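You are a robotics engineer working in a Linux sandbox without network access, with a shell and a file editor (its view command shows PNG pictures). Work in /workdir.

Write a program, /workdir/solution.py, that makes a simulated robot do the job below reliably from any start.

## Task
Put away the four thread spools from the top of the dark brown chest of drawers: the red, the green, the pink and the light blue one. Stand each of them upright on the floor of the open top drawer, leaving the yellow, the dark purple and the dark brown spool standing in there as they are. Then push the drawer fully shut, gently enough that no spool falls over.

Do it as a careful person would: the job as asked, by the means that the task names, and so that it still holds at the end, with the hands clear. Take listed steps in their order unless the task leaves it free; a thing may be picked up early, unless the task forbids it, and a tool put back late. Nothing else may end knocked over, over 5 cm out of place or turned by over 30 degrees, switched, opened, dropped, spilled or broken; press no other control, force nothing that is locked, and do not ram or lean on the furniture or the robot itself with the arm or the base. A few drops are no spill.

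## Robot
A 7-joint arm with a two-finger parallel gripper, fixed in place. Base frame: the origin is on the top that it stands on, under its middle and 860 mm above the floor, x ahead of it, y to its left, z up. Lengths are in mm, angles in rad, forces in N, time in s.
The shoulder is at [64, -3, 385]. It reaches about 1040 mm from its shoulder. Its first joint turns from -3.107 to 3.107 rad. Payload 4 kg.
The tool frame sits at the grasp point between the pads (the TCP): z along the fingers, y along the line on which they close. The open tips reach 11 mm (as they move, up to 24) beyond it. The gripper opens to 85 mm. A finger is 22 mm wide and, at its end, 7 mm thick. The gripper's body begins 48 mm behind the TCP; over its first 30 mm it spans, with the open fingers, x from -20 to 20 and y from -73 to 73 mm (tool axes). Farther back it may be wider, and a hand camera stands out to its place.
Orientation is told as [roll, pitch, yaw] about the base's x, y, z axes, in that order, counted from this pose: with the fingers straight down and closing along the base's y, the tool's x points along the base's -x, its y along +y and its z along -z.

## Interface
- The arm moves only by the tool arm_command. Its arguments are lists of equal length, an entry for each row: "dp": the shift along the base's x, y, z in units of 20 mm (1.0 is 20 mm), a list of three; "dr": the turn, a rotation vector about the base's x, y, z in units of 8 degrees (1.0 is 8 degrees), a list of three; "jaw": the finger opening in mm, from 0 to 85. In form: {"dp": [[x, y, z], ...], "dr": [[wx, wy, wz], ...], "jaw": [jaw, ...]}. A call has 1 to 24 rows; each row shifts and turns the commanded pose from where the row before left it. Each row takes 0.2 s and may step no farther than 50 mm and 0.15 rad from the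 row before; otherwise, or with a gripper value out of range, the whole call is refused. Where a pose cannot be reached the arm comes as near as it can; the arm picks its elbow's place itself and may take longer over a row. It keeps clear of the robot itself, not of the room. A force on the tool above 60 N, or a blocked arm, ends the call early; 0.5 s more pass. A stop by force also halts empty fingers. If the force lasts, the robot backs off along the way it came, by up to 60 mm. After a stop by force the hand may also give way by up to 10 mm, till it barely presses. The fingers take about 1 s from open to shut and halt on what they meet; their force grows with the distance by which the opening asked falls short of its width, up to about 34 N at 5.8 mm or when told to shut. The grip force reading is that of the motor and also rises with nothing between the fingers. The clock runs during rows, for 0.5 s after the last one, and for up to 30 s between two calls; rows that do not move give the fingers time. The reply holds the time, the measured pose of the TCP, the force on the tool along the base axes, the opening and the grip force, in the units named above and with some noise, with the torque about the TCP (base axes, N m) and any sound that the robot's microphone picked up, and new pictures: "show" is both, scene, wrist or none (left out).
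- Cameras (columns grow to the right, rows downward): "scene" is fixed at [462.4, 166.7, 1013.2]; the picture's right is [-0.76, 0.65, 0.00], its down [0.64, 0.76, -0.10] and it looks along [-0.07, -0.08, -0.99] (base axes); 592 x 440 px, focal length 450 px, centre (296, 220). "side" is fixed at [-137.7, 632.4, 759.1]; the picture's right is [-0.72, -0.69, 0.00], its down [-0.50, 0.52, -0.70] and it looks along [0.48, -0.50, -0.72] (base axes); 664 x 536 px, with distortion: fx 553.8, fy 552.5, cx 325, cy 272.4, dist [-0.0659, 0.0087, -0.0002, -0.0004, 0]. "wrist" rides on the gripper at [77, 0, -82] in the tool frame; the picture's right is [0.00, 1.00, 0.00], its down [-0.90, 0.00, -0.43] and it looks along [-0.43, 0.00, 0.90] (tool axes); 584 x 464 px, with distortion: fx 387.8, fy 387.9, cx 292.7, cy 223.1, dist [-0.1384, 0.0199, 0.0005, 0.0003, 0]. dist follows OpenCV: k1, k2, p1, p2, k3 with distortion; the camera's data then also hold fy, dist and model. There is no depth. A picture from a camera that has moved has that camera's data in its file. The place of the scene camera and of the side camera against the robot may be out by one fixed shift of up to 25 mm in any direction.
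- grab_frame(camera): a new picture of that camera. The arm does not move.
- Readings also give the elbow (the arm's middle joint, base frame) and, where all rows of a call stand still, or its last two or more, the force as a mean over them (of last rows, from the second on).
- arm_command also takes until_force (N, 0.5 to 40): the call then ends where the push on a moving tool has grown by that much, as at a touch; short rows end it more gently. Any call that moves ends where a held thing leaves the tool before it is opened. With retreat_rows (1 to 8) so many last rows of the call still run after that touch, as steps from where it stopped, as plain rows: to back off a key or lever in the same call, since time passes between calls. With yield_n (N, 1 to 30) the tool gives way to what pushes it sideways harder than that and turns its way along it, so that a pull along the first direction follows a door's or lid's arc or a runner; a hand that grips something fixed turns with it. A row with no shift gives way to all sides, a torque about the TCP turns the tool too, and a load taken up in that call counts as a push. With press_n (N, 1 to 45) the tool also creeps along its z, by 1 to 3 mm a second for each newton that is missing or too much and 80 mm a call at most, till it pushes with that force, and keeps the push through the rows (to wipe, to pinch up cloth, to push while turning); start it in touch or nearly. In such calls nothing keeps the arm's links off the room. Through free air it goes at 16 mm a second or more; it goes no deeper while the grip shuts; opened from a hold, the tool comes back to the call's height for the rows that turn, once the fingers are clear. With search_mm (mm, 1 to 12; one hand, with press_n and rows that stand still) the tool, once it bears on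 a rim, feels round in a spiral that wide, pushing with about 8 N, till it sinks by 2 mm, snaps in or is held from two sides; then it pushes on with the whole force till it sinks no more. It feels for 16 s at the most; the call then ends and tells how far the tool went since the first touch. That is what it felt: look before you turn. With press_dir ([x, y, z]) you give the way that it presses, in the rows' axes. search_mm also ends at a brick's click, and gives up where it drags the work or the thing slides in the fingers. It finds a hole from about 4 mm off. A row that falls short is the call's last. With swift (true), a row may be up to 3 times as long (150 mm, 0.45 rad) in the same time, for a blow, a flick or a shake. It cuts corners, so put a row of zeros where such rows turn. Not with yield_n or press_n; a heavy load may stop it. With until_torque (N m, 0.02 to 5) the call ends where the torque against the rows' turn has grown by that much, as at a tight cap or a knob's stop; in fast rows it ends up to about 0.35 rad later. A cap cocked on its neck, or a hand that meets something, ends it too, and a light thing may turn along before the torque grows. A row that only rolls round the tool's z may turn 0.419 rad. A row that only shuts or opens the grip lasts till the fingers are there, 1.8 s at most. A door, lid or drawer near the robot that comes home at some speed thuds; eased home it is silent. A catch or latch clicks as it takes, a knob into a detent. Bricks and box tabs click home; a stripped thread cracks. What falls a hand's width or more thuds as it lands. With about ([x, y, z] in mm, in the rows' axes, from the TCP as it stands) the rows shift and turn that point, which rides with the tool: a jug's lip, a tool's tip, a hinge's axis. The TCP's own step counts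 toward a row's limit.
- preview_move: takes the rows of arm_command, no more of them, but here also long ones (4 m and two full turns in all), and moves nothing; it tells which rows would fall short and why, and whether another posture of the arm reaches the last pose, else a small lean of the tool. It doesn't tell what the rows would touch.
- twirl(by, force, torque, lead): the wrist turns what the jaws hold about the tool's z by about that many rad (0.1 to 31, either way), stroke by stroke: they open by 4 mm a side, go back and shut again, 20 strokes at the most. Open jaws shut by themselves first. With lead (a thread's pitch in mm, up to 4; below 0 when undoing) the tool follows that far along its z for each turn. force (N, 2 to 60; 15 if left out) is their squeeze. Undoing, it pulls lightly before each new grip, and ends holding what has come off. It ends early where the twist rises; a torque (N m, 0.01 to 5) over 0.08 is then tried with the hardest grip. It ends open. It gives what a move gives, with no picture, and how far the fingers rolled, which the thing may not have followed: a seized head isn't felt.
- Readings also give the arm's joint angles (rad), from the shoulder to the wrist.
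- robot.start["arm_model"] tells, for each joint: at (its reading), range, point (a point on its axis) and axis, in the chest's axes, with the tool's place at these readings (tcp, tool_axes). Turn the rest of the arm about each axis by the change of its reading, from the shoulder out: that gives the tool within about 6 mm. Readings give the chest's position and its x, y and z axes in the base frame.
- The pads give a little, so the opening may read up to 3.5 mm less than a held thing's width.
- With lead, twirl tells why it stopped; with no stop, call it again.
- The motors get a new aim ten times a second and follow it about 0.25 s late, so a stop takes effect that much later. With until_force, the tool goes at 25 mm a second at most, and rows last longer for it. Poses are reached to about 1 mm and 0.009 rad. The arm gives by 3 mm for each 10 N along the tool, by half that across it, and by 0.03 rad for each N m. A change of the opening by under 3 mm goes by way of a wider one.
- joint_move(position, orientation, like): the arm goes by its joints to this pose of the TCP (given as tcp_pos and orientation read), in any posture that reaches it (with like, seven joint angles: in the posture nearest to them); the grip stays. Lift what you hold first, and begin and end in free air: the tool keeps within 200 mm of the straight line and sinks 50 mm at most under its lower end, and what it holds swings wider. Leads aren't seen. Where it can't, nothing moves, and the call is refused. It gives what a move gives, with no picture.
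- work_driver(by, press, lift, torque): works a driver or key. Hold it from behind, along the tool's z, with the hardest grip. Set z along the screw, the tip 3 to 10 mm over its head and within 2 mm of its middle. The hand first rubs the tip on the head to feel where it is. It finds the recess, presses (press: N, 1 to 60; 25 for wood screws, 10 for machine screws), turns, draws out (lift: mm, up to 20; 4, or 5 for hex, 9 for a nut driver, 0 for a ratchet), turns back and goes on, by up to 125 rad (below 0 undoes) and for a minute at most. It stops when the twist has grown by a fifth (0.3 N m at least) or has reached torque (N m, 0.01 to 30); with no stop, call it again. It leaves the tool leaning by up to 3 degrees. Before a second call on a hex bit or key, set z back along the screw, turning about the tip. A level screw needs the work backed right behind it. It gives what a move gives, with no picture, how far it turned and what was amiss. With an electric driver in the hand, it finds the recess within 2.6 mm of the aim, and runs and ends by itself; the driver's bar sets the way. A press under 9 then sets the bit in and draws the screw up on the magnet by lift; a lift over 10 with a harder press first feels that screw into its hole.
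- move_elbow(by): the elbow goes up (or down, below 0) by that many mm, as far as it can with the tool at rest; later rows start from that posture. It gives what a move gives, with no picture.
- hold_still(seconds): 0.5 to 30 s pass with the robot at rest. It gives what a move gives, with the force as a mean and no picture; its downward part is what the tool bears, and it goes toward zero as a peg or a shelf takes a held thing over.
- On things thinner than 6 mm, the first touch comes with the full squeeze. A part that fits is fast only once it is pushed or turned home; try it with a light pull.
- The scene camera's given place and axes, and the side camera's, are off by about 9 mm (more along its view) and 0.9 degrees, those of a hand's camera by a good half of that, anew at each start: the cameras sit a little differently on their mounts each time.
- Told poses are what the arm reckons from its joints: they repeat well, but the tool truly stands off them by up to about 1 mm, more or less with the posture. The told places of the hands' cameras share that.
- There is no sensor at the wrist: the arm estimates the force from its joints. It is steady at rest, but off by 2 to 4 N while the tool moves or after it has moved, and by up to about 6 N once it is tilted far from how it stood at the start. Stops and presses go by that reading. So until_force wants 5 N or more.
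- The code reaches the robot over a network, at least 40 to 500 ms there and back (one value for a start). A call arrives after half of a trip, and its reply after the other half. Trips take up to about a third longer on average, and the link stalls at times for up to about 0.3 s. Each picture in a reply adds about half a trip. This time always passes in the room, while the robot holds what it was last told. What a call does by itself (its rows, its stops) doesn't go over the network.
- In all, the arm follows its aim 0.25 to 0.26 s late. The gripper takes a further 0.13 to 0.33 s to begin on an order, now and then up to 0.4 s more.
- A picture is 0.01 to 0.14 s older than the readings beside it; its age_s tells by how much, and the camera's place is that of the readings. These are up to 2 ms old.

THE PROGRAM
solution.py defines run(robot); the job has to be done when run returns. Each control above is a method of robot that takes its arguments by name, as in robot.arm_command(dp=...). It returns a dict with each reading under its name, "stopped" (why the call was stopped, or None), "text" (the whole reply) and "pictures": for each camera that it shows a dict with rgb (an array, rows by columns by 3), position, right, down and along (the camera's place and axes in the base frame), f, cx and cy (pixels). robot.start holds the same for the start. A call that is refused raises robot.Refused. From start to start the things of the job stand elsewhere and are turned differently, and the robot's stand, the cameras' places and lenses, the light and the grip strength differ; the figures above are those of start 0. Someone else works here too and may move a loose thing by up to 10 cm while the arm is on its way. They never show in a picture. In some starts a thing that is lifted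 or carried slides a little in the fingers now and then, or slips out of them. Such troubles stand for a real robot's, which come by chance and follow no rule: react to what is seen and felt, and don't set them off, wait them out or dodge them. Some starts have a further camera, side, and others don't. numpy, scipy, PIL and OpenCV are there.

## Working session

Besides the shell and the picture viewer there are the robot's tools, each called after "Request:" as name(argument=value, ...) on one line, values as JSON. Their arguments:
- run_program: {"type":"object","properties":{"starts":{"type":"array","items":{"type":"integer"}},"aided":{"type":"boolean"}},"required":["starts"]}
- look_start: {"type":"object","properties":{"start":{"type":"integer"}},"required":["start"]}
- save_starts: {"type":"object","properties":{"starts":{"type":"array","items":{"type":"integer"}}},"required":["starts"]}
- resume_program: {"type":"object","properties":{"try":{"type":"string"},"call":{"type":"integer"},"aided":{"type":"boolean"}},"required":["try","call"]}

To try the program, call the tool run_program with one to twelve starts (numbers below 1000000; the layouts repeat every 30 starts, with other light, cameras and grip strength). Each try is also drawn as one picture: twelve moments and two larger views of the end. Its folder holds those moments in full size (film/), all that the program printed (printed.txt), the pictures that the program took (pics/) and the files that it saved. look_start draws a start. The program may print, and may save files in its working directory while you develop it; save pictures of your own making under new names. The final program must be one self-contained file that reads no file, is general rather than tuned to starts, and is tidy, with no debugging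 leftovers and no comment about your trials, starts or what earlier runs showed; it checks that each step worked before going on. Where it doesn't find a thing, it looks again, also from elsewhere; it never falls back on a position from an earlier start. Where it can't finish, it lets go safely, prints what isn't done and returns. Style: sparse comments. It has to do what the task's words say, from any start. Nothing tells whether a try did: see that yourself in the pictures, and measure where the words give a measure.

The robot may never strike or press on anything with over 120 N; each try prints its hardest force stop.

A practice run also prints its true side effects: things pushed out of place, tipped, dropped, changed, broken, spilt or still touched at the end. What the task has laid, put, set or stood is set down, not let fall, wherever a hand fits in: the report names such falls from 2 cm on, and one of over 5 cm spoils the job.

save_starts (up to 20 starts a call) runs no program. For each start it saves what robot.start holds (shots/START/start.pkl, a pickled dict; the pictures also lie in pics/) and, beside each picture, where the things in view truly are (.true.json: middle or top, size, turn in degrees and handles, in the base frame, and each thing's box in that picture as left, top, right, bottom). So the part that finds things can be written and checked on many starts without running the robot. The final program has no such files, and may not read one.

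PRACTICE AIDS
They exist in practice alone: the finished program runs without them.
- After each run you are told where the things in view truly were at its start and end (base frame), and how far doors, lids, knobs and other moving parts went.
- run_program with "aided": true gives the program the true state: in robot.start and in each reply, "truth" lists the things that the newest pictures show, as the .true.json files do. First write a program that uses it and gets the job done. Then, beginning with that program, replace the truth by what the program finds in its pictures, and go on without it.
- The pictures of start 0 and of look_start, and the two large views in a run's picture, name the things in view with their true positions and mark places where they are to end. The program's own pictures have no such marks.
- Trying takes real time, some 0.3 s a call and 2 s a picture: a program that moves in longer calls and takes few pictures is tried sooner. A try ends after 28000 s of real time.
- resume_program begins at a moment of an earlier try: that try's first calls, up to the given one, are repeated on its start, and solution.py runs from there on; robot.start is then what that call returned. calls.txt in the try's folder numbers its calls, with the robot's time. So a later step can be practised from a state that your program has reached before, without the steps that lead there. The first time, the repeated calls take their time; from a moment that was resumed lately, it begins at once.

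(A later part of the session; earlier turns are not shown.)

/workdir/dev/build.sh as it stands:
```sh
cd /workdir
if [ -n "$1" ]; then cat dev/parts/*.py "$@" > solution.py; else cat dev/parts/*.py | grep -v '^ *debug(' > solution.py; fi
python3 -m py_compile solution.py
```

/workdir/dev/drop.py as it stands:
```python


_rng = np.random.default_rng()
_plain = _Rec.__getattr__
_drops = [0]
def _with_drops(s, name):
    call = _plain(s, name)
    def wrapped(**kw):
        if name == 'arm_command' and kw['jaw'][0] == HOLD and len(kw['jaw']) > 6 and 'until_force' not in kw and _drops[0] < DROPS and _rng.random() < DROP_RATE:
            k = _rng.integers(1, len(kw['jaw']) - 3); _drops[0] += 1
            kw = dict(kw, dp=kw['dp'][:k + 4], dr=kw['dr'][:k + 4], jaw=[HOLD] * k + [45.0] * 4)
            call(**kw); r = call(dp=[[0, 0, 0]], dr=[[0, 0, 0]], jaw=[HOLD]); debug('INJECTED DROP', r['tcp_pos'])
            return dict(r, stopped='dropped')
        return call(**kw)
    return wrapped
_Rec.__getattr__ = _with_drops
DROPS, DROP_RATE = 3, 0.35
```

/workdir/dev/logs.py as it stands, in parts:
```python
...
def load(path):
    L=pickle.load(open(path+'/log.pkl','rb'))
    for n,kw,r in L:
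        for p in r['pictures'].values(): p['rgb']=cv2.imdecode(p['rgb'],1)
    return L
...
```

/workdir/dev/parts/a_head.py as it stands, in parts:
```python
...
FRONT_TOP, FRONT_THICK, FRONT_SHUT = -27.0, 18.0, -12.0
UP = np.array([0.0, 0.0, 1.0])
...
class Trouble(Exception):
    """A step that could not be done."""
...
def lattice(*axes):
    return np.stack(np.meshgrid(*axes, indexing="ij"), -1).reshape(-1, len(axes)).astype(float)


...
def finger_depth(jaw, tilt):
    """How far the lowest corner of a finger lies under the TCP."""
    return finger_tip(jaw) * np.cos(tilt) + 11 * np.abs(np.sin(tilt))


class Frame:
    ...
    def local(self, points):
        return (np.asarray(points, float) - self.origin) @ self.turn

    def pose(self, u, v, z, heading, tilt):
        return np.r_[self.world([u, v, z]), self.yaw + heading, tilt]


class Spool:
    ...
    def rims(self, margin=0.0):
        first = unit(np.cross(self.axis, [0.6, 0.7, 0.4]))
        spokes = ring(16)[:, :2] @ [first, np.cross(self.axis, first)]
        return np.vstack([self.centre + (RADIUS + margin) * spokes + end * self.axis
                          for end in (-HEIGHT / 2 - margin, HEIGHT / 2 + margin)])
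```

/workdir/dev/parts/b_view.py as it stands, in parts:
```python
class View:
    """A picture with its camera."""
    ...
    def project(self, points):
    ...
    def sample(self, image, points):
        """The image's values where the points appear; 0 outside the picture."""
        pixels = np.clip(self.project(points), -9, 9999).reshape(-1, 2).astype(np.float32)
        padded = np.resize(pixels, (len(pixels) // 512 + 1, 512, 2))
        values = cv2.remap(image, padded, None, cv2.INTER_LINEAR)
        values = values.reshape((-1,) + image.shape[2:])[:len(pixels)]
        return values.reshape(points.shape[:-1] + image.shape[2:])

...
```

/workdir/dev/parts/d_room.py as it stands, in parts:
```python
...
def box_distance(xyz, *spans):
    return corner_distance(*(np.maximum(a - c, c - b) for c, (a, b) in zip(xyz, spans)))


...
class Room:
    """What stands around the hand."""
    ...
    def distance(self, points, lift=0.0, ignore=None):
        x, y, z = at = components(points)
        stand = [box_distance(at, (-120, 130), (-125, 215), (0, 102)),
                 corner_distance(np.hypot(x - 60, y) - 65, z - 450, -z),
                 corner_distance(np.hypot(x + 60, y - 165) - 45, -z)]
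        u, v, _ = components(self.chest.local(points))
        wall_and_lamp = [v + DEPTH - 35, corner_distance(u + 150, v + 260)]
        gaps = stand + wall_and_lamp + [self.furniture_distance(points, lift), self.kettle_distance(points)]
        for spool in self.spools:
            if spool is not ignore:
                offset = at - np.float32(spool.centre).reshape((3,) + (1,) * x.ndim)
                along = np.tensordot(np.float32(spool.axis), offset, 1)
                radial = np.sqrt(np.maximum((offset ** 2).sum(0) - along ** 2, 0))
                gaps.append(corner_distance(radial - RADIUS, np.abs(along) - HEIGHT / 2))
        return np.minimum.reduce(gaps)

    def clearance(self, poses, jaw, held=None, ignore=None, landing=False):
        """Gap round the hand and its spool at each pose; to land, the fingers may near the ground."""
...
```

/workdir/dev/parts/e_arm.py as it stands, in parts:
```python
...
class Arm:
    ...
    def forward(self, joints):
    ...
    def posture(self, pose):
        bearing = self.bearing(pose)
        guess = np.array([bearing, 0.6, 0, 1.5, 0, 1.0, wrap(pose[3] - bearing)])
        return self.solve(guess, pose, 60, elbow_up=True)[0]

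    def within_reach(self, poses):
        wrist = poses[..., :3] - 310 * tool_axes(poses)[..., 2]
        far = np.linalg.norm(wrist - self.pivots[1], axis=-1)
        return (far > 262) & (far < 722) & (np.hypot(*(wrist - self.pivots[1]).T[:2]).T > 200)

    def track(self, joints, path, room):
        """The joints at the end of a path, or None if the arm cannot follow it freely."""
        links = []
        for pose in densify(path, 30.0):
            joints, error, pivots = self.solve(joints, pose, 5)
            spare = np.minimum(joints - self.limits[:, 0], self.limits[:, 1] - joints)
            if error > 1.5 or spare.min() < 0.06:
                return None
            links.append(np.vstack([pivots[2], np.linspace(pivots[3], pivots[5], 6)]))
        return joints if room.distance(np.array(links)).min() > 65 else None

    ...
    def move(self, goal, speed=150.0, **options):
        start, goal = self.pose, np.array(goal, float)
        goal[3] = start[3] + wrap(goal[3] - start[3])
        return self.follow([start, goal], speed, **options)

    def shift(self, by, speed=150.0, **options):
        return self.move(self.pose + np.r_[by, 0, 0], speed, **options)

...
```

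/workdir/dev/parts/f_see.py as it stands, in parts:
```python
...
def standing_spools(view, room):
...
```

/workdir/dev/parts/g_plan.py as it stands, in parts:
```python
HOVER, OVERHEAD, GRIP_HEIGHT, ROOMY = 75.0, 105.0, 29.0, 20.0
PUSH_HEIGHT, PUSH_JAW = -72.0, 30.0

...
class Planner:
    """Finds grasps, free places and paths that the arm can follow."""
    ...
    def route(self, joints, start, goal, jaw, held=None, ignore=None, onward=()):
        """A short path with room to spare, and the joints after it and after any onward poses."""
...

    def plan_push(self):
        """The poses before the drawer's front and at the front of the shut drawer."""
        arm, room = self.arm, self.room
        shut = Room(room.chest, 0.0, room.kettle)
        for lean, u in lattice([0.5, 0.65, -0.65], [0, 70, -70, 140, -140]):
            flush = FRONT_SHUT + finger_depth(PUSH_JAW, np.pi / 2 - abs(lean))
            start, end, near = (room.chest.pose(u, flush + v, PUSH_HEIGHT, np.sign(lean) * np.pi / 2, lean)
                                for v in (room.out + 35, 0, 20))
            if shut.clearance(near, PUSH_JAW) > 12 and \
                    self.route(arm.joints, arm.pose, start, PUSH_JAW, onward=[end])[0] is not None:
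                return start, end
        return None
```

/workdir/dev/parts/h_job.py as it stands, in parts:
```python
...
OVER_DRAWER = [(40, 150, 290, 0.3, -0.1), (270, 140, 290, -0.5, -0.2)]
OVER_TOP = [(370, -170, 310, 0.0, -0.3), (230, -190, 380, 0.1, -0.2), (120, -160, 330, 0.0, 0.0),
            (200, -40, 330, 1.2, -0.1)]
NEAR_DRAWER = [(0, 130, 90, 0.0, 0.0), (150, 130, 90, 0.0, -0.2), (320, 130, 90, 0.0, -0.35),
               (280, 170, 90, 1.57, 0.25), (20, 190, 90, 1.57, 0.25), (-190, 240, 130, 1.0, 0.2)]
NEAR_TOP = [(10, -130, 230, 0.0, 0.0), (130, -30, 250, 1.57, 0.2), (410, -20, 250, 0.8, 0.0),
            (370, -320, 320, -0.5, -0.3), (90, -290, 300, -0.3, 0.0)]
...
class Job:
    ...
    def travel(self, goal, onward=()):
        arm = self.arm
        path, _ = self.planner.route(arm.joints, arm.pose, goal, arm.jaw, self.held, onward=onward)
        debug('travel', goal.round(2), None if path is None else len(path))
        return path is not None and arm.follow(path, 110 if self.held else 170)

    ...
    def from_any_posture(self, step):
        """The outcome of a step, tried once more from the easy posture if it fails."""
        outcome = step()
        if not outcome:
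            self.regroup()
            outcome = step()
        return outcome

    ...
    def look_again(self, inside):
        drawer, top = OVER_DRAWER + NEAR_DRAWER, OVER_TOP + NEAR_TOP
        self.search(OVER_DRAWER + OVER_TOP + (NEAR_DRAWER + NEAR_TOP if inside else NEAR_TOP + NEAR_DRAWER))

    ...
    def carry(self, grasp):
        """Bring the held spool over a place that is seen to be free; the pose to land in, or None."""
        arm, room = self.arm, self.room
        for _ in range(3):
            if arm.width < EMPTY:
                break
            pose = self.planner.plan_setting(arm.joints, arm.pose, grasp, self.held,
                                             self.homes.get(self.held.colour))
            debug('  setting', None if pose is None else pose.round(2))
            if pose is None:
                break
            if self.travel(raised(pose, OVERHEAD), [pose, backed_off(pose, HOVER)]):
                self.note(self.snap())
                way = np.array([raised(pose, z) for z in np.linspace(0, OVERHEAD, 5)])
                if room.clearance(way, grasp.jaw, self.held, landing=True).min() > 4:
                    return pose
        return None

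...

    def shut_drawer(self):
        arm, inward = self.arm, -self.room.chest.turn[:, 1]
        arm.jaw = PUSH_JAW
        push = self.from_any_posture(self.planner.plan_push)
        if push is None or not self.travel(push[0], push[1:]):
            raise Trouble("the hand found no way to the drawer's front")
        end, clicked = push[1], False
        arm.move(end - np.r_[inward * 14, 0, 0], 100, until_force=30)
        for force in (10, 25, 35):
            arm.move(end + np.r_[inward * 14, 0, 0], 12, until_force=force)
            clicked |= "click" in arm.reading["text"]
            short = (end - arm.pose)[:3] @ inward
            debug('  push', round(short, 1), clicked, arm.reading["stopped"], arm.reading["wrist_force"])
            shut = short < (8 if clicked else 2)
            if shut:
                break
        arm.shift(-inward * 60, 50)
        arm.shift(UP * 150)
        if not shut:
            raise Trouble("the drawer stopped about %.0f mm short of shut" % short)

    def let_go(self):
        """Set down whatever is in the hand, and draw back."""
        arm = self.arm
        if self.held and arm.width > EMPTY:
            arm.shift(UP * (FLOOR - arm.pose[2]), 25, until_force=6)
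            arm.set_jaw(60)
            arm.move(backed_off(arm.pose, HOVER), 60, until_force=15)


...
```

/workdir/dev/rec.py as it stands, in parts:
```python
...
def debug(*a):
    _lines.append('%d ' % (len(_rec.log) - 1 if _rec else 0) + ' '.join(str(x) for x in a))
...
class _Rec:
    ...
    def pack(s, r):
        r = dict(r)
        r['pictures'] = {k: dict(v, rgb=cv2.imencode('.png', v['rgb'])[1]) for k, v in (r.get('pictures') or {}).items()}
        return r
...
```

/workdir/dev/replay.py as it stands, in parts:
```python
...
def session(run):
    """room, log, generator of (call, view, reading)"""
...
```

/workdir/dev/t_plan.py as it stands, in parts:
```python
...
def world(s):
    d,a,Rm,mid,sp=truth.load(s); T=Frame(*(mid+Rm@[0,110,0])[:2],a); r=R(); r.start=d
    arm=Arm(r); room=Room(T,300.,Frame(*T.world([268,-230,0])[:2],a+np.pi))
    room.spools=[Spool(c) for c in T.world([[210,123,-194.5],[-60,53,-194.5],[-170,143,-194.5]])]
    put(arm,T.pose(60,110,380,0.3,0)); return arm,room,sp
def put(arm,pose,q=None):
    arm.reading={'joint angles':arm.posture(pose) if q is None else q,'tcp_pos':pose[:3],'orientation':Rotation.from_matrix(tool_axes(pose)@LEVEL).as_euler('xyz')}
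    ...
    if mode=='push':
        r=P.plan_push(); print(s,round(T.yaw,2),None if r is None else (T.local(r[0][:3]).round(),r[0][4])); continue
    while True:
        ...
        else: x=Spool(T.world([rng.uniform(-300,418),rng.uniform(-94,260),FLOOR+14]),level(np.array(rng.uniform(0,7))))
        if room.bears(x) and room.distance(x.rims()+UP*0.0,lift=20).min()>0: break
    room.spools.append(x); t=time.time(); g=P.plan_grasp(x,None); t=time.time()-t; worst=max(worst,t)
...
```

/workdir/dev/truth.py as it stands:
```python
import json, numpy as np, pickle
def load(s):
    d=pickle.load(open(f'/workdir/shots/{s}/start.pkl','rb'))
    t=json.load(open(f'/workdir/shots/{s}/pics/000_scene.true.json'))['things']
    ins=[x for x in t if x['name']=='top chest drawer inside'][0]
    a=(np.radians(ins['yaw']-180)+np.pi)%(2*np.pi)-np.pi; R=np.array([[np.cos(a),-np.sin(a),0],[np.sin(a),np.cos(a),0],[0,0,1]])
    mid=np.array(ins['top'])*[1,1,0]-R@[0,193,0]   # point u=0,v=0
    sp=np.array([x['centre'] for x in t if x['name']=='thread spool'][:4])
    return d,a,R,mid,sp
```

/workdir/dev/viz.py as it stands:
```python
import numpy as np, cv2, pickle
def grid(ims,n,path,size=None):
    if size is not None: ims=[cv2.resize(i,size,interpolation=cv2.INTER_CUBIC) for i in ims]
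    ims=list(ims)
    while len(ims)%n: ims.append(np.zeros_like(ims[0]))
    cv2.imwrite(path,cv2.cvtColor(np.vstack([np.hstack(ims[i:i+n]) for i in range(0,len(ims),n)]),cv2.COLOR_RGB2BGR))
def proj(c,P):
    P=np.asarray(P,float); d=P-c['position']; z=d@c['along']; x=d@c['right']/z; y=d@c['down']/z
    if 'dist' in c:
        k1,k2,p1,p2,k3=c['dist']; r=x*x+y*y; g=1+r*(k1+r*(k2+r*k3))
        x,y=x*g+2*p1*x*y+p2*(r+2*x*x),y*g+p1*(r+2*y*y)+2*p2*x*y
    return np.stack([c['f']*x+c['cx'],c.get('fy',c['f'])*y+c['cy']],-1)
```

```bash
cd /workdir && cat > /tmp/a.py <<'E'
exec(open('dev/t_plan.py').read().split("if __name__")[0])
arm,room,sp=world(2); T=room.chest; P=Planner(arm,room)
print(T.local(arm.pivots[1]).round(),T.local([0,0,0]).round(), T.local([[130,215,0],[130,-125,0],[-60,165,0]]).round())
shut=Room(T,0.,room.kettle)
for u in (0,70,140):
  s=T.pose(u,344,-72,np.pi/2,0.5); e=T.pose(u,9,-72,np.pi/2,0.5); t=time.time()
  print(u,P.route(arm.joints,arm.pose,s,30.)[1],P.route(arm.joints,arm.pose,s,30.,onward=[e])[1],time.time()-t)
  print(arm.within_reach(s),arm.posture(s).round(2),arm.posture(e).round(2), room.clearance(s,30.),shut.clearance(T.pose(u,29,-72,np.pi/2,0.5),30.))
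  for p in (s,e):
    piv=arm.forward(arm.posture(p))[2]; print(room.distance(np.vstack([piv[2],np.linspace(piv[3],piv[5],6)])).round())
E
python3 /tmp/a.py; timeout 200 python3 -u dev/t_plan.py top 20
```

```text
[-306. -157.  385.] [-350. -110.    0.] [[-106.  -50.    0.]
 [-346. -290.    0.]
 [-276.   49.    0.]]
0 None None 0.08050107955932617
False [ 1.91  1.88  0.   -0.13  0.22  1.84  0.46] [1.57 1.26 0.   1.76 0.66 0.59 0.15] 35.898040771484375 20.898042678833008
[ 25. 170. 230. 264. 266. 279. 304.]
[ 91. 222. 228. 234. 240. 245. 242.]
70 None None 0.08044600486755371
False [1.82 1.77 0.   0.1  0.23 1.7  0.51] [1.47 1.29 0.   1.58 0.61 0.7  0.33] 35.898040771484375 20.898042678833008
[ 43. 191. 248. 291. 281. 281. 293.]
[111. 244. 258. 273. 287. 298. 253.]
140 None None 0.08155131340026855
False [1.75 1.78 0.   0.06 0.25 1.71 0.58] [1.39 1.33 0.   1.36 0.56 0.83 0.5 ] 35.898040771484375 20.898042678833008
[ 58. 202. 258. 292. 279. 276. 284.]
[127. 264. 287. 311. 335. 293. 253.]
```

```bash
cd /workdir && cat > /tmp/a.py <<'E'
exec(open('dev/t_plan.py').read().split("if __name__")[0])
import viz
ims=[]
for s in (0,1,2,3,5,7,9,12,20,22,29,33):
    d,a,Rm,mid,sp=truth.load(s); v=View(d['pictures']['scene'])
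    xs=np.arange(-260,260); ys=np.arange(-200,320)
    P=lattice(xs,ys,[100]).reshape(len(xs),len(ys),3)
    im=v.sample(v.rgb,P).copy(); im=np.clip(im*1.5,0,255).astype(np.uint8)
    cv2.circle(im,(165+200,-60+260),45,(255,0,0)); cv2.rectangle(im,(-125+200,-120+260),(215+200,130+260),(0,255,0)); cv2.circle(im,(200,320),65,(255,255,0))
    cv2.putText(im,'%d %.2f'%(s,a),(10,500),0,1,(255,255,0),2); ims.append(im)
viz.grid(ims,4,'/tmp/g.png',(380,380))
E
python3 /tmp/a.py
```

```text
(no output)
```

View /tmp/g.png

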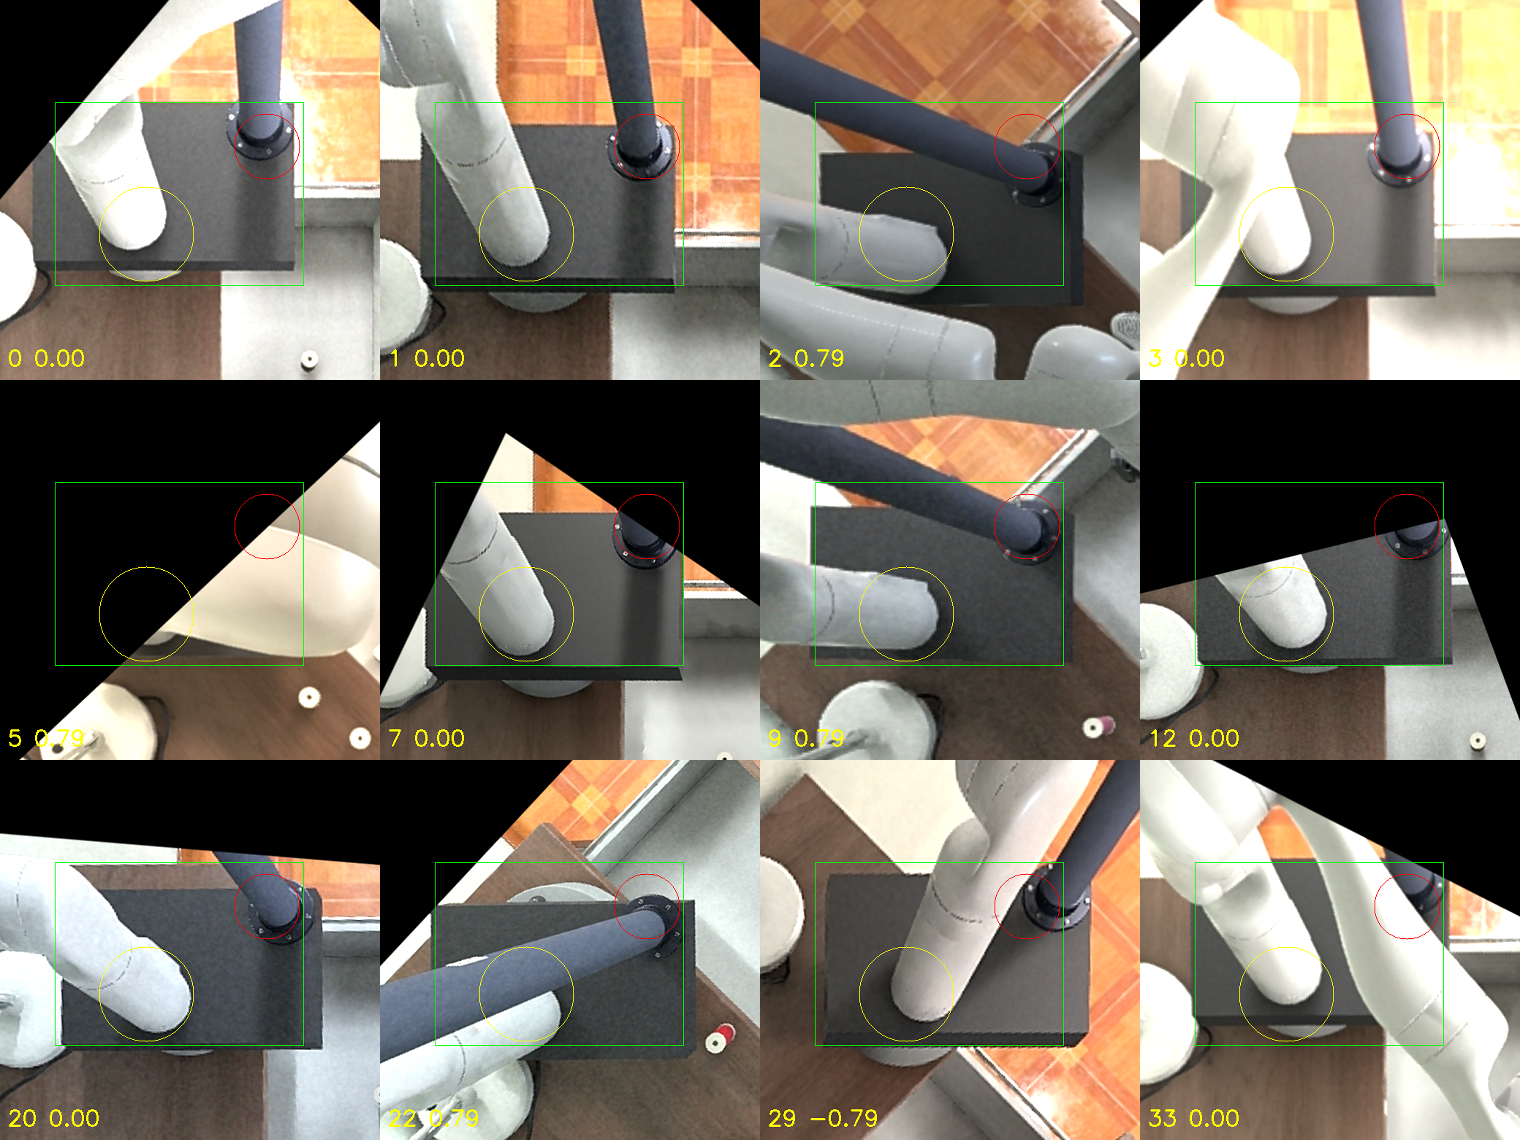

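```bash
cd /workdir && python3 - <<'E'
p='/workdir/dev/parts/d_room.py'; s=open(p).read()
s=s.replace("box_distance(at, (-120, 130), (-125, 215), (0, 102))","box_distance(at, (-90, 140), (-135, 220), (0, 102))").replace("np.hypot(x + 60, y - 165) - 45","np.hypot(x + 43, y - 168) - 32")
open(p,'w').write(s)
p='/workdir/dev/parts/e_arm.py'; s=open(p).read()
s=s.replace(".min() > 65 else None",".min() > 56 else None")
open(p,'w').write(s)
p='/workdir/dev/parts/g_plan.py'; s=open(p).read()
s=s[:s.index("    def plan_push")]+'''    def plan_push(self):
        """The poses before the drawer's front and at the end of a push, and how far out that leaves it.

        The hand has to lean to get under the top's edge. Where the arm is too short for that,
        an upright hand pushes the drawer half way first.
        """
        arm, room = self.arm, self.room
        for lean, height, left in ((0.5, -72, 0.0), (-0.65, -72, 0.0), (0.08, -45, room.out * 0.4)):
            touch = FRONT_SHUT + finger_depth(PUSH_JAW, np.pi / 2 - abs(lean))
            after = Room(room.chest, left, room.kettle)
            for u in (0, 70, -70, 140, 190):
                start, end, near = (room.chest.pose(u, touch + v, height, np.sign(lean) * np.pi / 2, lean)
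                                    for v in (room.out + 35, left, left + 20))
                if after.clearance(near, PUSH_JAW) > 8 and \\
                        self.route(arm.joints, arm.pose, start, PUSH_JAW, onward=[end])[0] is not None:
                    return start, end, left
        return None


'''
s=s.replace("PUSH_HEIGHT, PUSH_JAW = -72.0, 30.0","PUSH_JAW = 30.0")
open(p,'w').write(s)
p='/workdir/dev/parts/h_job.py'; s=open(p).read()
a=s.index("    def shut_drawer"); b=s.index("    def let_go")
s=s[:a]+'''    def push_drawer(self):
        """One slow push on the drawer's front; whether the drawer came home."""
        arm, room, inward = self.arm, self.room, np.r_[-self.room.chest.turn[:, 1], 0, 0]
        arm.jaw = PUSH_JAW
        push = self.from_any_posture(self.planner.plan_push)
        if push is None:
            raise Trouble("the hand found no way to the drawer's front")
        start, end, left = push
        if not self.travel(start, [end]):
            return False
        arm.move(end - 14 * inward, 100, until_force=30)
        shut = clicked = False
        for force in () if left else (10, 25, 35):
            arm.move(end + 14 * inward, 12, until_force=force)
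            clicked |= "click" in arm.reading["text"]
            shut = (end - arm.pose)[:3] @ inward[:3] < (8 if clicked else 2)
            debug('  push', round((end - arm.pose)[:3] @ inward[:3], 1), clicked, arm.reading["stopped"], arm.reading["wrist_force"])
            if shut:
                break
        room.out = left + (end - arm.pose)[:3] @ inward[:3]
        arm.move(arm.pose - 45 * inward, 50)
        return shut

    def shut_drawer(self):
        self.room.spools = []
        shut = any(self.push_drawer() for _ in range(4))
        self.arm.shift(UP * 160)
        if not shut:
            raise Trouble("the drawer stopped about %.0f mm short of shut" % self.room.out)

'''+s[b:]
s=s.replace('''        drawer, top = OVER_DRAWER + NEAR_DRAWER, OVER_TOP + NEAR_TOP
''','')
open(p,'w').write(s)
p='/workdir/dev/t_plan.py'; s=open(p).read()
s=s.replace("x.rims()+UP*0.0","x.rims()+UP*0.5")
s=s.replace("r=P.plan_push(); print(s,round(T.yaw,2),None if r is None else (T.local(r[0][:3]).round(),r[0][4])); continue","""
        o=[]
        for _ in range(3):
            r=P.plan_push(); o.append(None if r is None else (T.local(r[0][:3]).round().tolist(),float(r[0][4])))
            if r is None or not r[2]: break
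            room.out=r[2]+14; put(arm,r[1]+np.r_[T.turn[:,1]*59,0,0])
        print(s,round(T.yaw,2),T.local([0,0,0]).round(),o); continue""".lstrip('\n').lstrip())
open(p,'w').write(s)
E
sh dev/build.sh dev/rec.py dev/drop.py; (OMP_NUM_THREADS=1 timeout 280 python3 -u dev/t_plan.py push 30 | cut -d' ' -f2- | sort | uniq -c) > /tmp/o1 2>&1 & OMP_NUM_THREADS=1 timeout 300 python3 -u dev/t_plan.py top 150; wait; cat /tmp/o1
```

```text
8 0.0 [ 389. -257.   22.] 0 0 False 0.0
9 0.79 [ 117. -262.   22.] 0 2 False 0.4
22 0.79 [-51. -22.  22.] 0 0 False 0.0
11 0.0 [ 359. -313.   22.] 0 0 False 0.0
19 0.79 [ 383. -215.   22.] 0 0 False 0.0
Counter({True: 145, None: 5}) 2.5745513439178467
      1 -0.79 [-350. -110.    0.] [([0.0, 344.0, -72.0], 0.5)]
      1 0
      3 0.0 [-300. -110.    0.] [([0.0, 344.0, -72.0], 0.5)]
     20 0.0 [-350. -110.    0.] [([0.0, 344.0, -72.0], 0.5)]
      1 0.79 [-301. -110.    0.] [([70.0, 336.0, -45.0], 0.08), ([140.0, 178.0, -72.0], 0.5)]
      5 0.79 [-350. -110.    0.] [([0.0, 336.0, -45.0], 0.08), ([140.0, 178.0, -72.0], 0.5)]
```

Request:
run_program(starts=[2,3,17,29], aided=true)

```text
start 2: the program ran to its end; ended at 262 s after 139 calls; force stops 0; side effects: spool red was dropped, not set down; picture: runs/009_start2/film.png
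truly, at the start (base frame, mm): thread spool middle [341.0, 434.0, 23.0], turned -121.0 degrees; top chest drawer inside top [111.0, 384.0, -217.0], turned -135.0 degrees; thread spool middle [319.0, 264.0, 23.0], turned 67.0 degrees; thread spool middle [416.0, 431.0, 23.0], turned -79.0 degrees; thread spool middle [315.0, 150.0, 23.0], turned 91.0 degrees; top chest drawer middle [66.0, 429.0, -169.0], slid to 300.0 (shut 0.0, open 343.0); kettle switch middle [414.0, 381.0, 38.0], turned to 0.0 degrees (shut 0.0, open 14.0); kettle lid middle [520.0, 349.0, 215.0], turned to -0.0 degrees (shut 0.0, open 82.0); kettle middle [500.0, 330.0, 114.0], turned -135.0 degrees; kettle base middle [522.0, 352.0, 12.0], turned -135.0 degrees
truly, at the end (base frame, mm): thread spool middle [381.0, 255.0, -195.0], turned -110.0 degrees; thread spool middle [228.0, 156.0, -195.0], turned 83.0 degrees; thread spool middle [302.0, 209.0, -195.0], turned -81.0 degrees; thread spool middle [534.0, 400.0, -195.0], turned 134.0 degrees; top chest drawer middle [279.0, 216.0, -169.0], slid to -0.0 (shut 0.0, open 343.0); kettle switch middle [414.0, 381.0, 38.0], turned to 0.0 degrees (shut 0.0, open 14.0); kettle middle [500.0, 330.0, 114.0], turned -135.0 degrees; thread spool middle [160.0, 94.0, -195.0], turned -165.0 degrees; kettle base middle [522.0, 352.0, 12.0], turned -135.0 degrees; kettle lid middle [520.0, 349.0, 215.0], turned to -0.0 degrees (shut 0.0, open 82.0); thread spool middle [302.0, 108.0, -195.0], turned 33.0 degrees; desk lamp cord middle [300.0, -20.0, 38.0]; thread spool middle [443.0, 349.0, -195.0], turned 50.0 degrees
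truly, parts that move: top chest drawer slides from 0 (shut) to 343 (open) mm: 300 at the start, -0 to 300 on the way, -0 at the end; kettle switch turns from 0 (shut) to 14 (open) degrees: 0 at the start, 0 to 0 on the way, 0 at the end; kettle lid turns from 0 (shut) to 82 (open) degrees: -0 at the start, -0 to -0 on the way, -0 at the end; middle chest drawer slides from 0 (shut) to 343 (open) mm: 0 at the start, 0 to 0 on the way, 0 at the end
The red spool slipped out of the fingers.
The red spool slipped out of the fingers.
The light blue spool slipped out of the fingers.
The spools stand in the drawer, and it is shut.

start 3: the program ran to its end; ended at 263 s after 126 calls; force stops 0; side effects: spool green tipped; spool pink was dropped, not set down; picture: runs/009_start3/film.png
truly, at the start (base frame, mm): thread spool middle [411.0, 21.0, 23.0], turned -108.0 degrees; top chest drawer inside top [350.0, 193.0, -217.0], turned 180.0 degrees; thread spool middle [720.0, 43.0, 23.0], turned 173.0 degrees; thread spool middle [771.0, -92.0, 23.0], turned -28.0 degrees; thread spool middle [382.0, -105.0, 23.0], turned 94.0 degrees; top chest drawer middle [350.0, 256.0, -169.0], slid to 300.0 (shut 0.0, open 343.0); kettle lid middle [614.0, -121.0, 215.0], turned to -0.0 degrees (shut 0.0, open 82.0); kettle middle [586.0, -120.0, 114.0], turned 180.0 degrees; kettle switch middle [562.0, -24.0, 38.0], turned to 0.0 degrees (shut 0.0, open 14.0); kettle base middle [618.0, -120.0, 12.0], turned 180.0 degrees; kettle base plug middle [420.0, -338.0, 140.0], turned 180.0 degrees; kettle base cord middle [478.0, -286.0, 23.0]; desk lamp plug middle [270.0, -338.0, 140.0], turned 180.0 degrees; desk lamp cord middle [198.0, -226.0,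 38.0]
truly, at the end (base frame, mm): thread spool middle [450.0, -65.0, -195.0], turned -109.0 degrees; thread spool middle [347.0, -44.0, -195.0], turned 27.0 degrees; thread spool middle [656.0, -65.0, -195.0], turned 35.0 degrees; thread spool middle [289.0, -56.0, -195.0], turned 55.0 degrees; top chest drawer middle [350.0, -44.0, -169.0], slid to -0.0 (shut 0.0, open 343.0); kettle switch middle [562.0, -24.0, 38.0], turned to 0.0 degrees (shut 0.0, open 14.0); kettle middle [586.0, -120.0, 114.0], turned 180.0 degrees; thread spool middle [180.0, -47.0, -195.0], turned 150.0 degrees; kettle base middle [618.0, -120.0, 12.0], turned 180.0 degrees; kettle lid middle [614.0, -121.0, 215.0], turned to -0.0 degrees (shut 0.0, open 82.0); thread spool middle [290.0, -137.0, -195.0], turned -12.0 degrees; desk lamp cord middle [198.0, -226.0, 38.0]; thread spool middle [560.0, -67.0, -195.0], turned 5.0 degrees
truly, parts that move: top chest drawer slides from 0 (shut) to 343 (open) mm: 300 at the start, -0 to 300 on the way, -0 at the end; kettle lid turns from 0 (shut) to 82 (open) degrees: -0 at the start, -0 to -0 on the way, -0 at the end; kettle switch turns from 0 (shut) to 14 (open) degrees: 0 at the start, 0 to 0 on the way, 0 at the end; middle chest drawer slides from 0 (shut) to 343 (open) mm: 0 at the start, 0 to 0 on the way, 0 at the end
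The green spool slipped out of the fingers.
The green spool slipped out of the fingers.
The pink spool slipped out of the fingers.
The spools stand in the drawer, and it is shut.

start 17: the program ran to its end; ended at 432 s after 226 calls; force stops 0; side effects: machine spool tipped; spool red tipped; picture: runs/009_start17/film.png
truly, at the start (base frame, mm): thread spool middle [691.0, 53.0, 23.0], turned 156.0 degrees; top chest drawer inside top [350.0, 193.0, -217.0], turned 180.0 degrees; thread spool middle [689.0, 1.0, 23.0], turned 108.0 degrees; thread spool middle [792.0, -157.0, 23.0], turned -113.0 degrees; thread spool middle [402.0, -76.0, 23.0], turned 106.0 degrees; top chest drawer middle [350.0, 256.0, -169.0], slid to 300.0 (shut 0.0, open 343.0); kettle switch middle [562.0, -24.0, 38.0], turned to 0.0 degrees (shut 0.0, open 14.0)
truly, at the end (base frame, mm): 
truly, parts that move: top chest drawer slides from 0 (shut) to 343 (open) mm: 300 at the start, 300 to 300 on the way, 300 at the end; kettle switch turns from 0 (shut) to 14 (open) degrees: 0 at the start, 0 to 0 on the way, 0 at the end; kettle lid turns from 0 (shut) to 82 (open) degrees: -0 at the start, -0 to -0 on the way, -0 at the end; middle chest drawer slides from 0 (shut) to 343 (open) mm: 0 at the start, 0 to 0 on the way, 0 at the end
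The red spool slipped out of the fingers.
The red spool slipped out of the fingers.
The red spool slipped out of the fingers.
The green spool slipped out of the fingers.
The light blue spool slipped out of the fingers.
The spools stand in the drawer, and it is shut.

start 29: the program ran to its end; ended at 249 s after 132 calls; force stops 0; side effects: machine spool was dropped, not set down; picture: runs/009_start29/film.png
truly, at the start (base frame, mm): thread spool middle [331.0, -221.0, 23.0], turned -5.0 degrees; top chest drawer inside top [384.0, -111.0, -217.0], turned 135.0 degrees; thread spool middle [238.0, -250.0, 23.0], turned 69.0 degrees; thread spool middle [572.0, -527.0, 23.0], turned -153.0 degrees; thread spool middle [177.0, -262.0, 23.0], turned 93.0 degrees; top chest drawer middle [429.0, -66.0, -169.0], slid to 300.0 (shut 0.0, open 343.0); kettle lid middle [349.0, -520.0, 215.0], turned to -0.0 degrees (shut 0.0, open 82.0); kettle middle [330.0, -500.0, 114.0], turned 135.0 degrees; kettle switch middle [381.0, -414.0, 38.0], turned to 0.0 degrees (shut 0.0, open 14.0); kettle base plug middle [58.0, -536.0, 140.0], turned 135.0 degrees; kettle base middle [352.0, -522.0, 12.0], turned 135.0 degrees; desk lamp plug middle [-48.0, -430.0, 140.0], turned 135.0 degrees; kettle base cord middle [136.0, -540.0, 23.0]; desk lamp cord middle [-20.0, -300.0, 38.0]
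truly, at the end (base frame, mm): thread spool middle [260.0, -354.0, -195.0], turned -22.0 degrees; thread spool middle [198.0, -292.0, -195.0], turned 83.0 degrees; thread spool middle [269.0, -501.0, -195.0], turned -168.0 degrees; thread spool middle [422.0, -512.0, -195.0], turned 51.0 degrees; top chest drawer middle [216.0, -279.0, -169.0], slid to -0.0 (shut 0.0, open 343.0); kettle switch middle [381.0, -414.0, 38.0], turned to 0.0 degrees (shut 0.0, open 14.0); kettle middle [330.0, -500.0, 114.0], turned 135.0 degrees; thread spool middle [94.0, -161.0, -195.0], turned 105.0 degrees; kettle base middle [352.0, -522.0, 12.0], turned 135.0 degrees; kettle lid middle [349.0, -520.0, 215.0], turned to -0.0 degrees (shut 0.0, open 82.0); thread spool middle [108.0, -302.0, -195.0], turned -57.0 degrees; thread spool middle [349.0, -443.0, -195.0], turned -40.0 degrees; desk lamp cord middle [-20.0, -300.0, 38.0]
truly, parts that move: top chest drawer slides from 0 (shut) to 343 (open) mm: 300 at the start, -0 to 300 on the way, -0 at the end; kettle lid turns from 0 (shut) to 82 (open) degrees: -0 at the start, -0 to -0 on the way, -0 at the end; kettle switch turns from 0 (shut) to 14 (open) degrees: 0 at the start, 0 to 0 on the way, 0 at the end; middle chest drawer slides from 0 (shut) to 343 (open) mm: 0 at the start, 0 to 0 on the way, 0 at the end
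The red spool slipped out of the fingers.
The light blue spool slipped out of the fingers.
The spools stand in the drawer, and it is shut.
```

```bash
cd /workdir; grep -v 'travel\| note ' runs/009_start17/debug.txt | cut -c1-260; echo; grep -A3 'INJ\|STOP' runs/009_start{2,3,29}/debug.txt -h | grep -v 'travel\|recover\|^--' | cut -c1-170
```

```text
2 regroup
16 bearings 302.0 [dark brown[180, 254, -194], dark purple[290, 164, -194], yellow[560, 233, -194], red[691, 53, 22], green[688, 1, 22], light blue[792, -158, 22], pink[401, -76, 22]]
16 put_away red[691, 53, 22] Grasp(pose=array([690.53181301,  52.77504977,  29.        ,   1.30899694,   0.        ]), jaw=50, stands=True)
18   hover shift [-0.5 -0.4  0. ] 0.0
22   at grasp True red [-0.01 -0.09  0.5  -0.   -0.  ]
23   width 27.7
25 INJECTED DROP [690.4, 52.3, 100.1]
25 recover
37 search [dark brown[179, 255, -194], dark purple[289, 165, -194], yellow[559, 235, -194], green[688, 2, 22], light blue[791, -157, 22], pink[400, -75, 22], red[689, 54, 22], None[432, -86, 22]]
37 put_away red[689, 54, 22] Grasp(pose=array([688.58110794,  54.45383725,  29.        ,   1.57079633,   0.        ]), jaw=50, stands=True)
39   hover shift [-0.4 -1.1  0. ] 0.0
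43   at grasp True red [ 0.24 -0.27  0.3   0.   -0.  ]
44   width 26.9
45   setting [ 434.6   235.99 -187.3     1.57   -0.  ]
46 ['heard: thud']
47 INJECTED DROP [434.3, 236.1, -75.6]
47 recover
59 search [dark brown[179, 254, -194], dark purple[289, 164, -194], yellow[559, 234, -194], green[688, 2, 22], light blue[791, -158, 22], pink[401, -75, 22], red[456, 213, -203]@-0.92]
59 put_away red[456, 213, -203]@-0.92 Grasp(pose=array([ 449.75045375,  221.18475234, -188.64138967,    2.22659265,    0.43633231]), jaw=42, stands=True)
61   hover shift [-1.8 -0.5  0. ] -0.0
65   at grasp True red [ 0.14  0.63 -0.86 -0.   -0.  ]
66   width 26.0
68 INJECTED DROP [429.8, 243.7, -124.0]
68 recover
79 search [dark brown[179, 255, -194], dark purple[289, 165, -194], yellow[559, 235, -194], green[688, 2, 22], light blue[791, -157, 22], pink[401, -75, 22], red[413, 196, -203]@-0.87]
79 put_away green[688, 2, 22] Grasp(pose=array([688.33860529,   1.82973221,  29.        ,   0.52359878,   0.13962634]), jaw=50, stands=True)
81   hover shift [-0.8 -1.4  0. ] 0.0
85   at grasp True green [-0.88 -0.07 -0.3  -0.    0.  ]
86   width 27.2
87   setting [ 328.7   251.26 -188.3     0.52    0.14]
88 STOP arm_command stopped in row 17: the held thing left the tool; the commanded pose is now the measured on [397.9, 83.4, 103.3]
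88 recover
100 search [dark brown[179, 255, -194], dark purple[289, 165, -194], yellow[559, 234, -194], light blue[791, -157, 22], pink[401, -75, 22], red[414, 197, -203]@-0.89, green[488, 64, 22]]
100 put_away green[488, 64, 22] Grasp(pose=array([487.88154826,  64.4248712 ,  29.        ,   0.26179939,   0.        ]), jaw=50, stands=True)
102   hover shift [ 0.  -0.9  0. ] 0.0
106   at grasp True green [-0.09 -0.96  0.1   0.01 -0.  ]
107   width 27.2
108   setting [ 329.44  250.48 -187.8     0.52   -0.  ]
112   touch [ 0.2  0.1 -0.2 -0.   0. ] 27.2
115 put_away pink[401, -75, 22] Grasp(pose=array([400.6606601 , -75.30427859,  29.        ,   1.83259571,   0.        ]), jaw=50, stands=True)
117   hover shift [ 0.1 -0.5  0. ] 0.0
121   at grasp True pink [ 0.    0.27 -0.2   0.01  0.  ]
122   width 28.0
123   setting [ 659.09  236.1  -188.1     2.09    0.  ]
128   touch [ 0.1  0.6 -0.5  0.  -0. ] 28.0
131 put_away light blue[791, -157, 22] Grasp(pose=array([ 790.71996551, -157.02932452,   29.        ,    0.52359878,   -0.13962634]), jaw=50, stands=True)
134   hover shift [ 0.3 -0.6  0. ] 0.0
138   at grasp True light blue [ 0.56  0.14 -0.2  -0.   -0.  ]
139   width 27.7
140   setting [ 450.09  281.17 -187.7     0.52   -0.14]
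143 ['heard: thud']
143 STOP arm_command stopped in row 16: the held thing left the tool; the commanded pose is now the measured on [449.5, 280.3, -23.7]
143 recover
151 search [dark brown[179, 255, -194], dark purple[290, 164, -194], yellow[560, 234, -194], red[414, 196, -203]@-0.89, green[331, 252, -194], pink[659, 236, -194], light blue[470, 330, -203]@0.69]
151 put_away light blue[470, 330, -203]@0.69 Grasp(pose=array([ 463.39067491,  324.6585565 , -190.17380463,    0.685     ,   -0.78539816]), jaw=42, stands=True)
153   hover shift [-2.4 -0.3 -0. ] -0.02
157   at grasp True light blue [ 0.67  0.18 -0.13  0.    0.  ]
158   width 26.0
159   setting [ 406.66  296.16 -186.22    3.14    0.79]
164   touch [ 0.9  1.2  1.2 -6.3 -0. ] 26.0
167 put_away red[413, 196, -203]@-0.97 Grasp(pose=array([ 418.81473669,  199.66070566, -191.09756458,    0.60579633,    0.        ]), jaw=58, stands=False)
170   hover shift [-0.1  0.3  0. ] 0.07
174   at grasp True red [ 0.14  0.01  0.5  -0.   -0.  ]
175   width 45.1
176   setting [ 434.2   213.45 -190.51    1.57    0.  ]
180   touch [ 0.   0.5  0.  -0.   0. ] 45.1
183 put_away red[433, 208, -203]@0.00 Grasp(pose=array([ 439.59752612,  207.91763509, -191.09756458,    0.        ,    0.        ]), jaw=40, stands=False)
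185   hover shift [ 1.  -1.3  0. ] 0.0
189   at grasp True red [-0.09  0.42 -0.7  -0.    0.  ]
190   width 26.0
191   setting [ 441.08  206.58 -191.68   -0.      0.  ]
195   touch [ 0.5  0.7  0.1 -0.   0. ] 26.0
198 put_away red[434, 207, -203]@0.00 Grasp(pose=array([ 428.32236163,  206.81053814, -189.02050639,    3.14159265,    0.61086524]), jaw=42, stands=True)
201 vacated pink[659, 236, -194]
201   hover shift [-3.4 -0.3  0. ] 0.0
205   at grasp True red [ 0.38  0.29  0.22 -0.   -0.  ]
206   width 26.0
207   setting [ 481.43  167.97 -188.66    5.76   -0.96]
212   touch [ 0.3  0.3  3.5 -6.3  0. ] 25.5
215 regroup
221 search [dark brown[179, 255, -194], dark purple[290, 165, -194], yellow[560, 234, -194], green[330, 252, -194], light blue[421, 298, -194], pink[658, 236, -194], red[492, 163, -194]]
224 ['heard: click']
224   push 0.7 True stopped in row 17: the force on the tool changed by as much as was asked; the commanded pose now lies on the row's line, as far along as the tool got [2.9, 0.1, -1.6]

25 INJECTED DROP [342.4, 432.7, 104.6]
28 note [red[344, 432, 22], light blue[417, 431, 22], yellow[231, 561, -194]]
47 INJECTED DROP [141.8, 472.6, 0.8]
50 note [dark purple[91, 321, -194], red[169, 467, -194]]
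68 INJECTED DROP [417.8, 430.4, 71.9]
71 note [light blue[419, 430, 22], red[170, 466, -194]]
27 INJECTED DROP [431.8, 235.6, -22.1]
30 note [dark brown[178, 252, -194], green[468, 239, -203]@0.16]
50 INJECTED DROP [386.0, 240.8, -115.4]
53 note [green[345, 256, -194], yellow[558, 232, -194]]
106 INJECTED DROP [268.3, 249.3, -83.5]
109 note [pink[287, 242, -194], green[345, 255, -194]]
43 INJECTED DROP [331.6, -222.4, 93.7]
46 note [red[331, -224, 22], dark purple[322, -92, -194]]
65 INJECTED DROP [473.9, -142.7, -157.1]
66   touch [ 0.7  0.1 28.7 -0.   0. ] 25.8
69 vacated red[475, -142, -166]
69 note [red[473, -143, -194]]
85 INJECTED DROP [466.8, -239.8, 37.8]
88 note [dark purple[322, -92, -194], None[482, -291, -194], yellow[562, -233, -194]]
```

View /workdir/runs/009_start17/film.png

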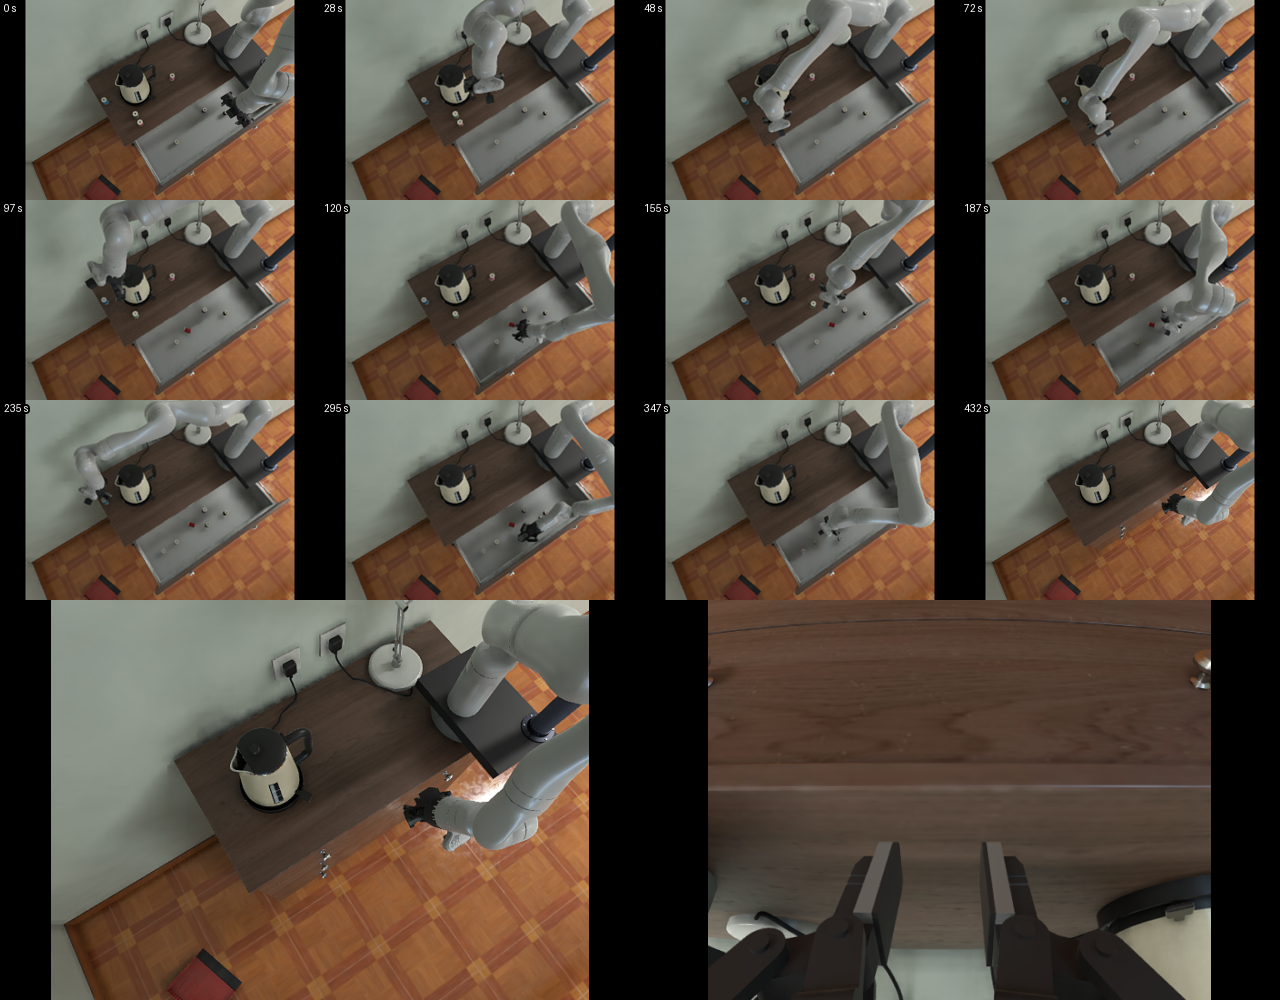

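```bash
cd /workdir && cat > /tmp/a.py <<'E'
exec(open('dev/replay.py').read())
room,L,G=session('runs/009_start17'); ims=[]
V={i:v for i,v,r in G}
for i in (201,): 
    im=V[i].rgb.copy(); c=V[i].project(np.array([659,236,-194.])); cv2.circle(im,tuple(c.astype(int)),30,(255,0,0)); ims.append(im)
for i,v in V.items():
    if 25<i<38:
        for x in standing_spools(v,room):
            if np.linalg.norm(x.centre-[432,-86,22])<10: im=v.rgb.copy(); cv2.circle(im,tuple(v.project(x.centre+UP*22.5).astype(int)),25,(255,0,0)); ims.append(im)
ims+= [V[i].rgb for i in (138,157,167,215)]
viz.grid(ims,3,'/tmp/g.png')
print(L[167][2].get('truth') or L[166][2].get('truth'))
E
python3 /tmp/a.py | cut -c1-1500
```

```text
[{'name': 'thread spool', 'centre': [413.0, 195.0, -204.0], 'size': [28.0, 28.0, 45.0], 'yaw': 39.0, 'tilt': 90, 'foot_top_z': [-223.0, -186.0]}, {'name': 'top chest drawer inside', 'top': [350.0, 193.0, -217.0], 'size': [837.0, 354.0], 'yaw': 180.0}, {'name': 'thread spool', 'centre': [331.0, 251.0, -195.0], 'size': [28.0, 28.0, 45.0], 'yaw': 106.0, 'tilt': 0, 'foot_top_z': [-217.0, -172.0]}, {'name': 'thread spool', 'centre': [422.0, 297.0, -195.0], 'size': [28.0, 28.0, 45.0], 'yaw': -67.0, 'tilt': 180, 'foot_top_z': [-217.0, -172.0]}, {'name': 'thread spool', 'centre': [659.0, 235.0, -195.0], 'size': [28.0, 28.0, 45.0], 'yaw': 121.0, 'tilt': 0, 'foot_top_z': [-217.0, -172.0]}, {'name': 'top chest drawer', 'centre': [350.0, 256.0, -169.0], 'handles': [[590.0, 424.0, -137.0], [110.0, 424.0, -137.0]], 'moves': 'slides', 'axis': [0.0, 1.0, 0.0], 'now': 300.0, 'shut_open': [0.0, 343.0]}, {'name': 'thread spool', 'centre': [290.0, 163.0, -195.0], 'size': [28.0, 28.0, 45.0], 'yaw': -12.0, 'tilt': 0, 'foot_top_z': [-217.0, -172.0]}, {'name': 'thread spool', 'centre': [180.0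, 253.0, -195.0], 'size': [28.0, 28.0, 45.0], 'yaw': 150.0, 'tilt': 0, 'foot_top_z': [-217.0, -172.0]}, {'name': 'thread spool', 'centre': [560.0, 233.0, -195.0], 'size': [28.0, 28.0, 45.0], 'yaw': 5.0, 'tilt': 0, 'foot_top_z': [-217.0, -172.0]}, {'name': 'kettle switch', 'centre': [562.0, -24.0, 38.0], 'handles': [[560.0, -19.0, 42.0]], 'moves': 'turns', 'axis': [-0.87, -0.5, 0.0], 'pivot': [582.0, -58.0, 38.0]
```

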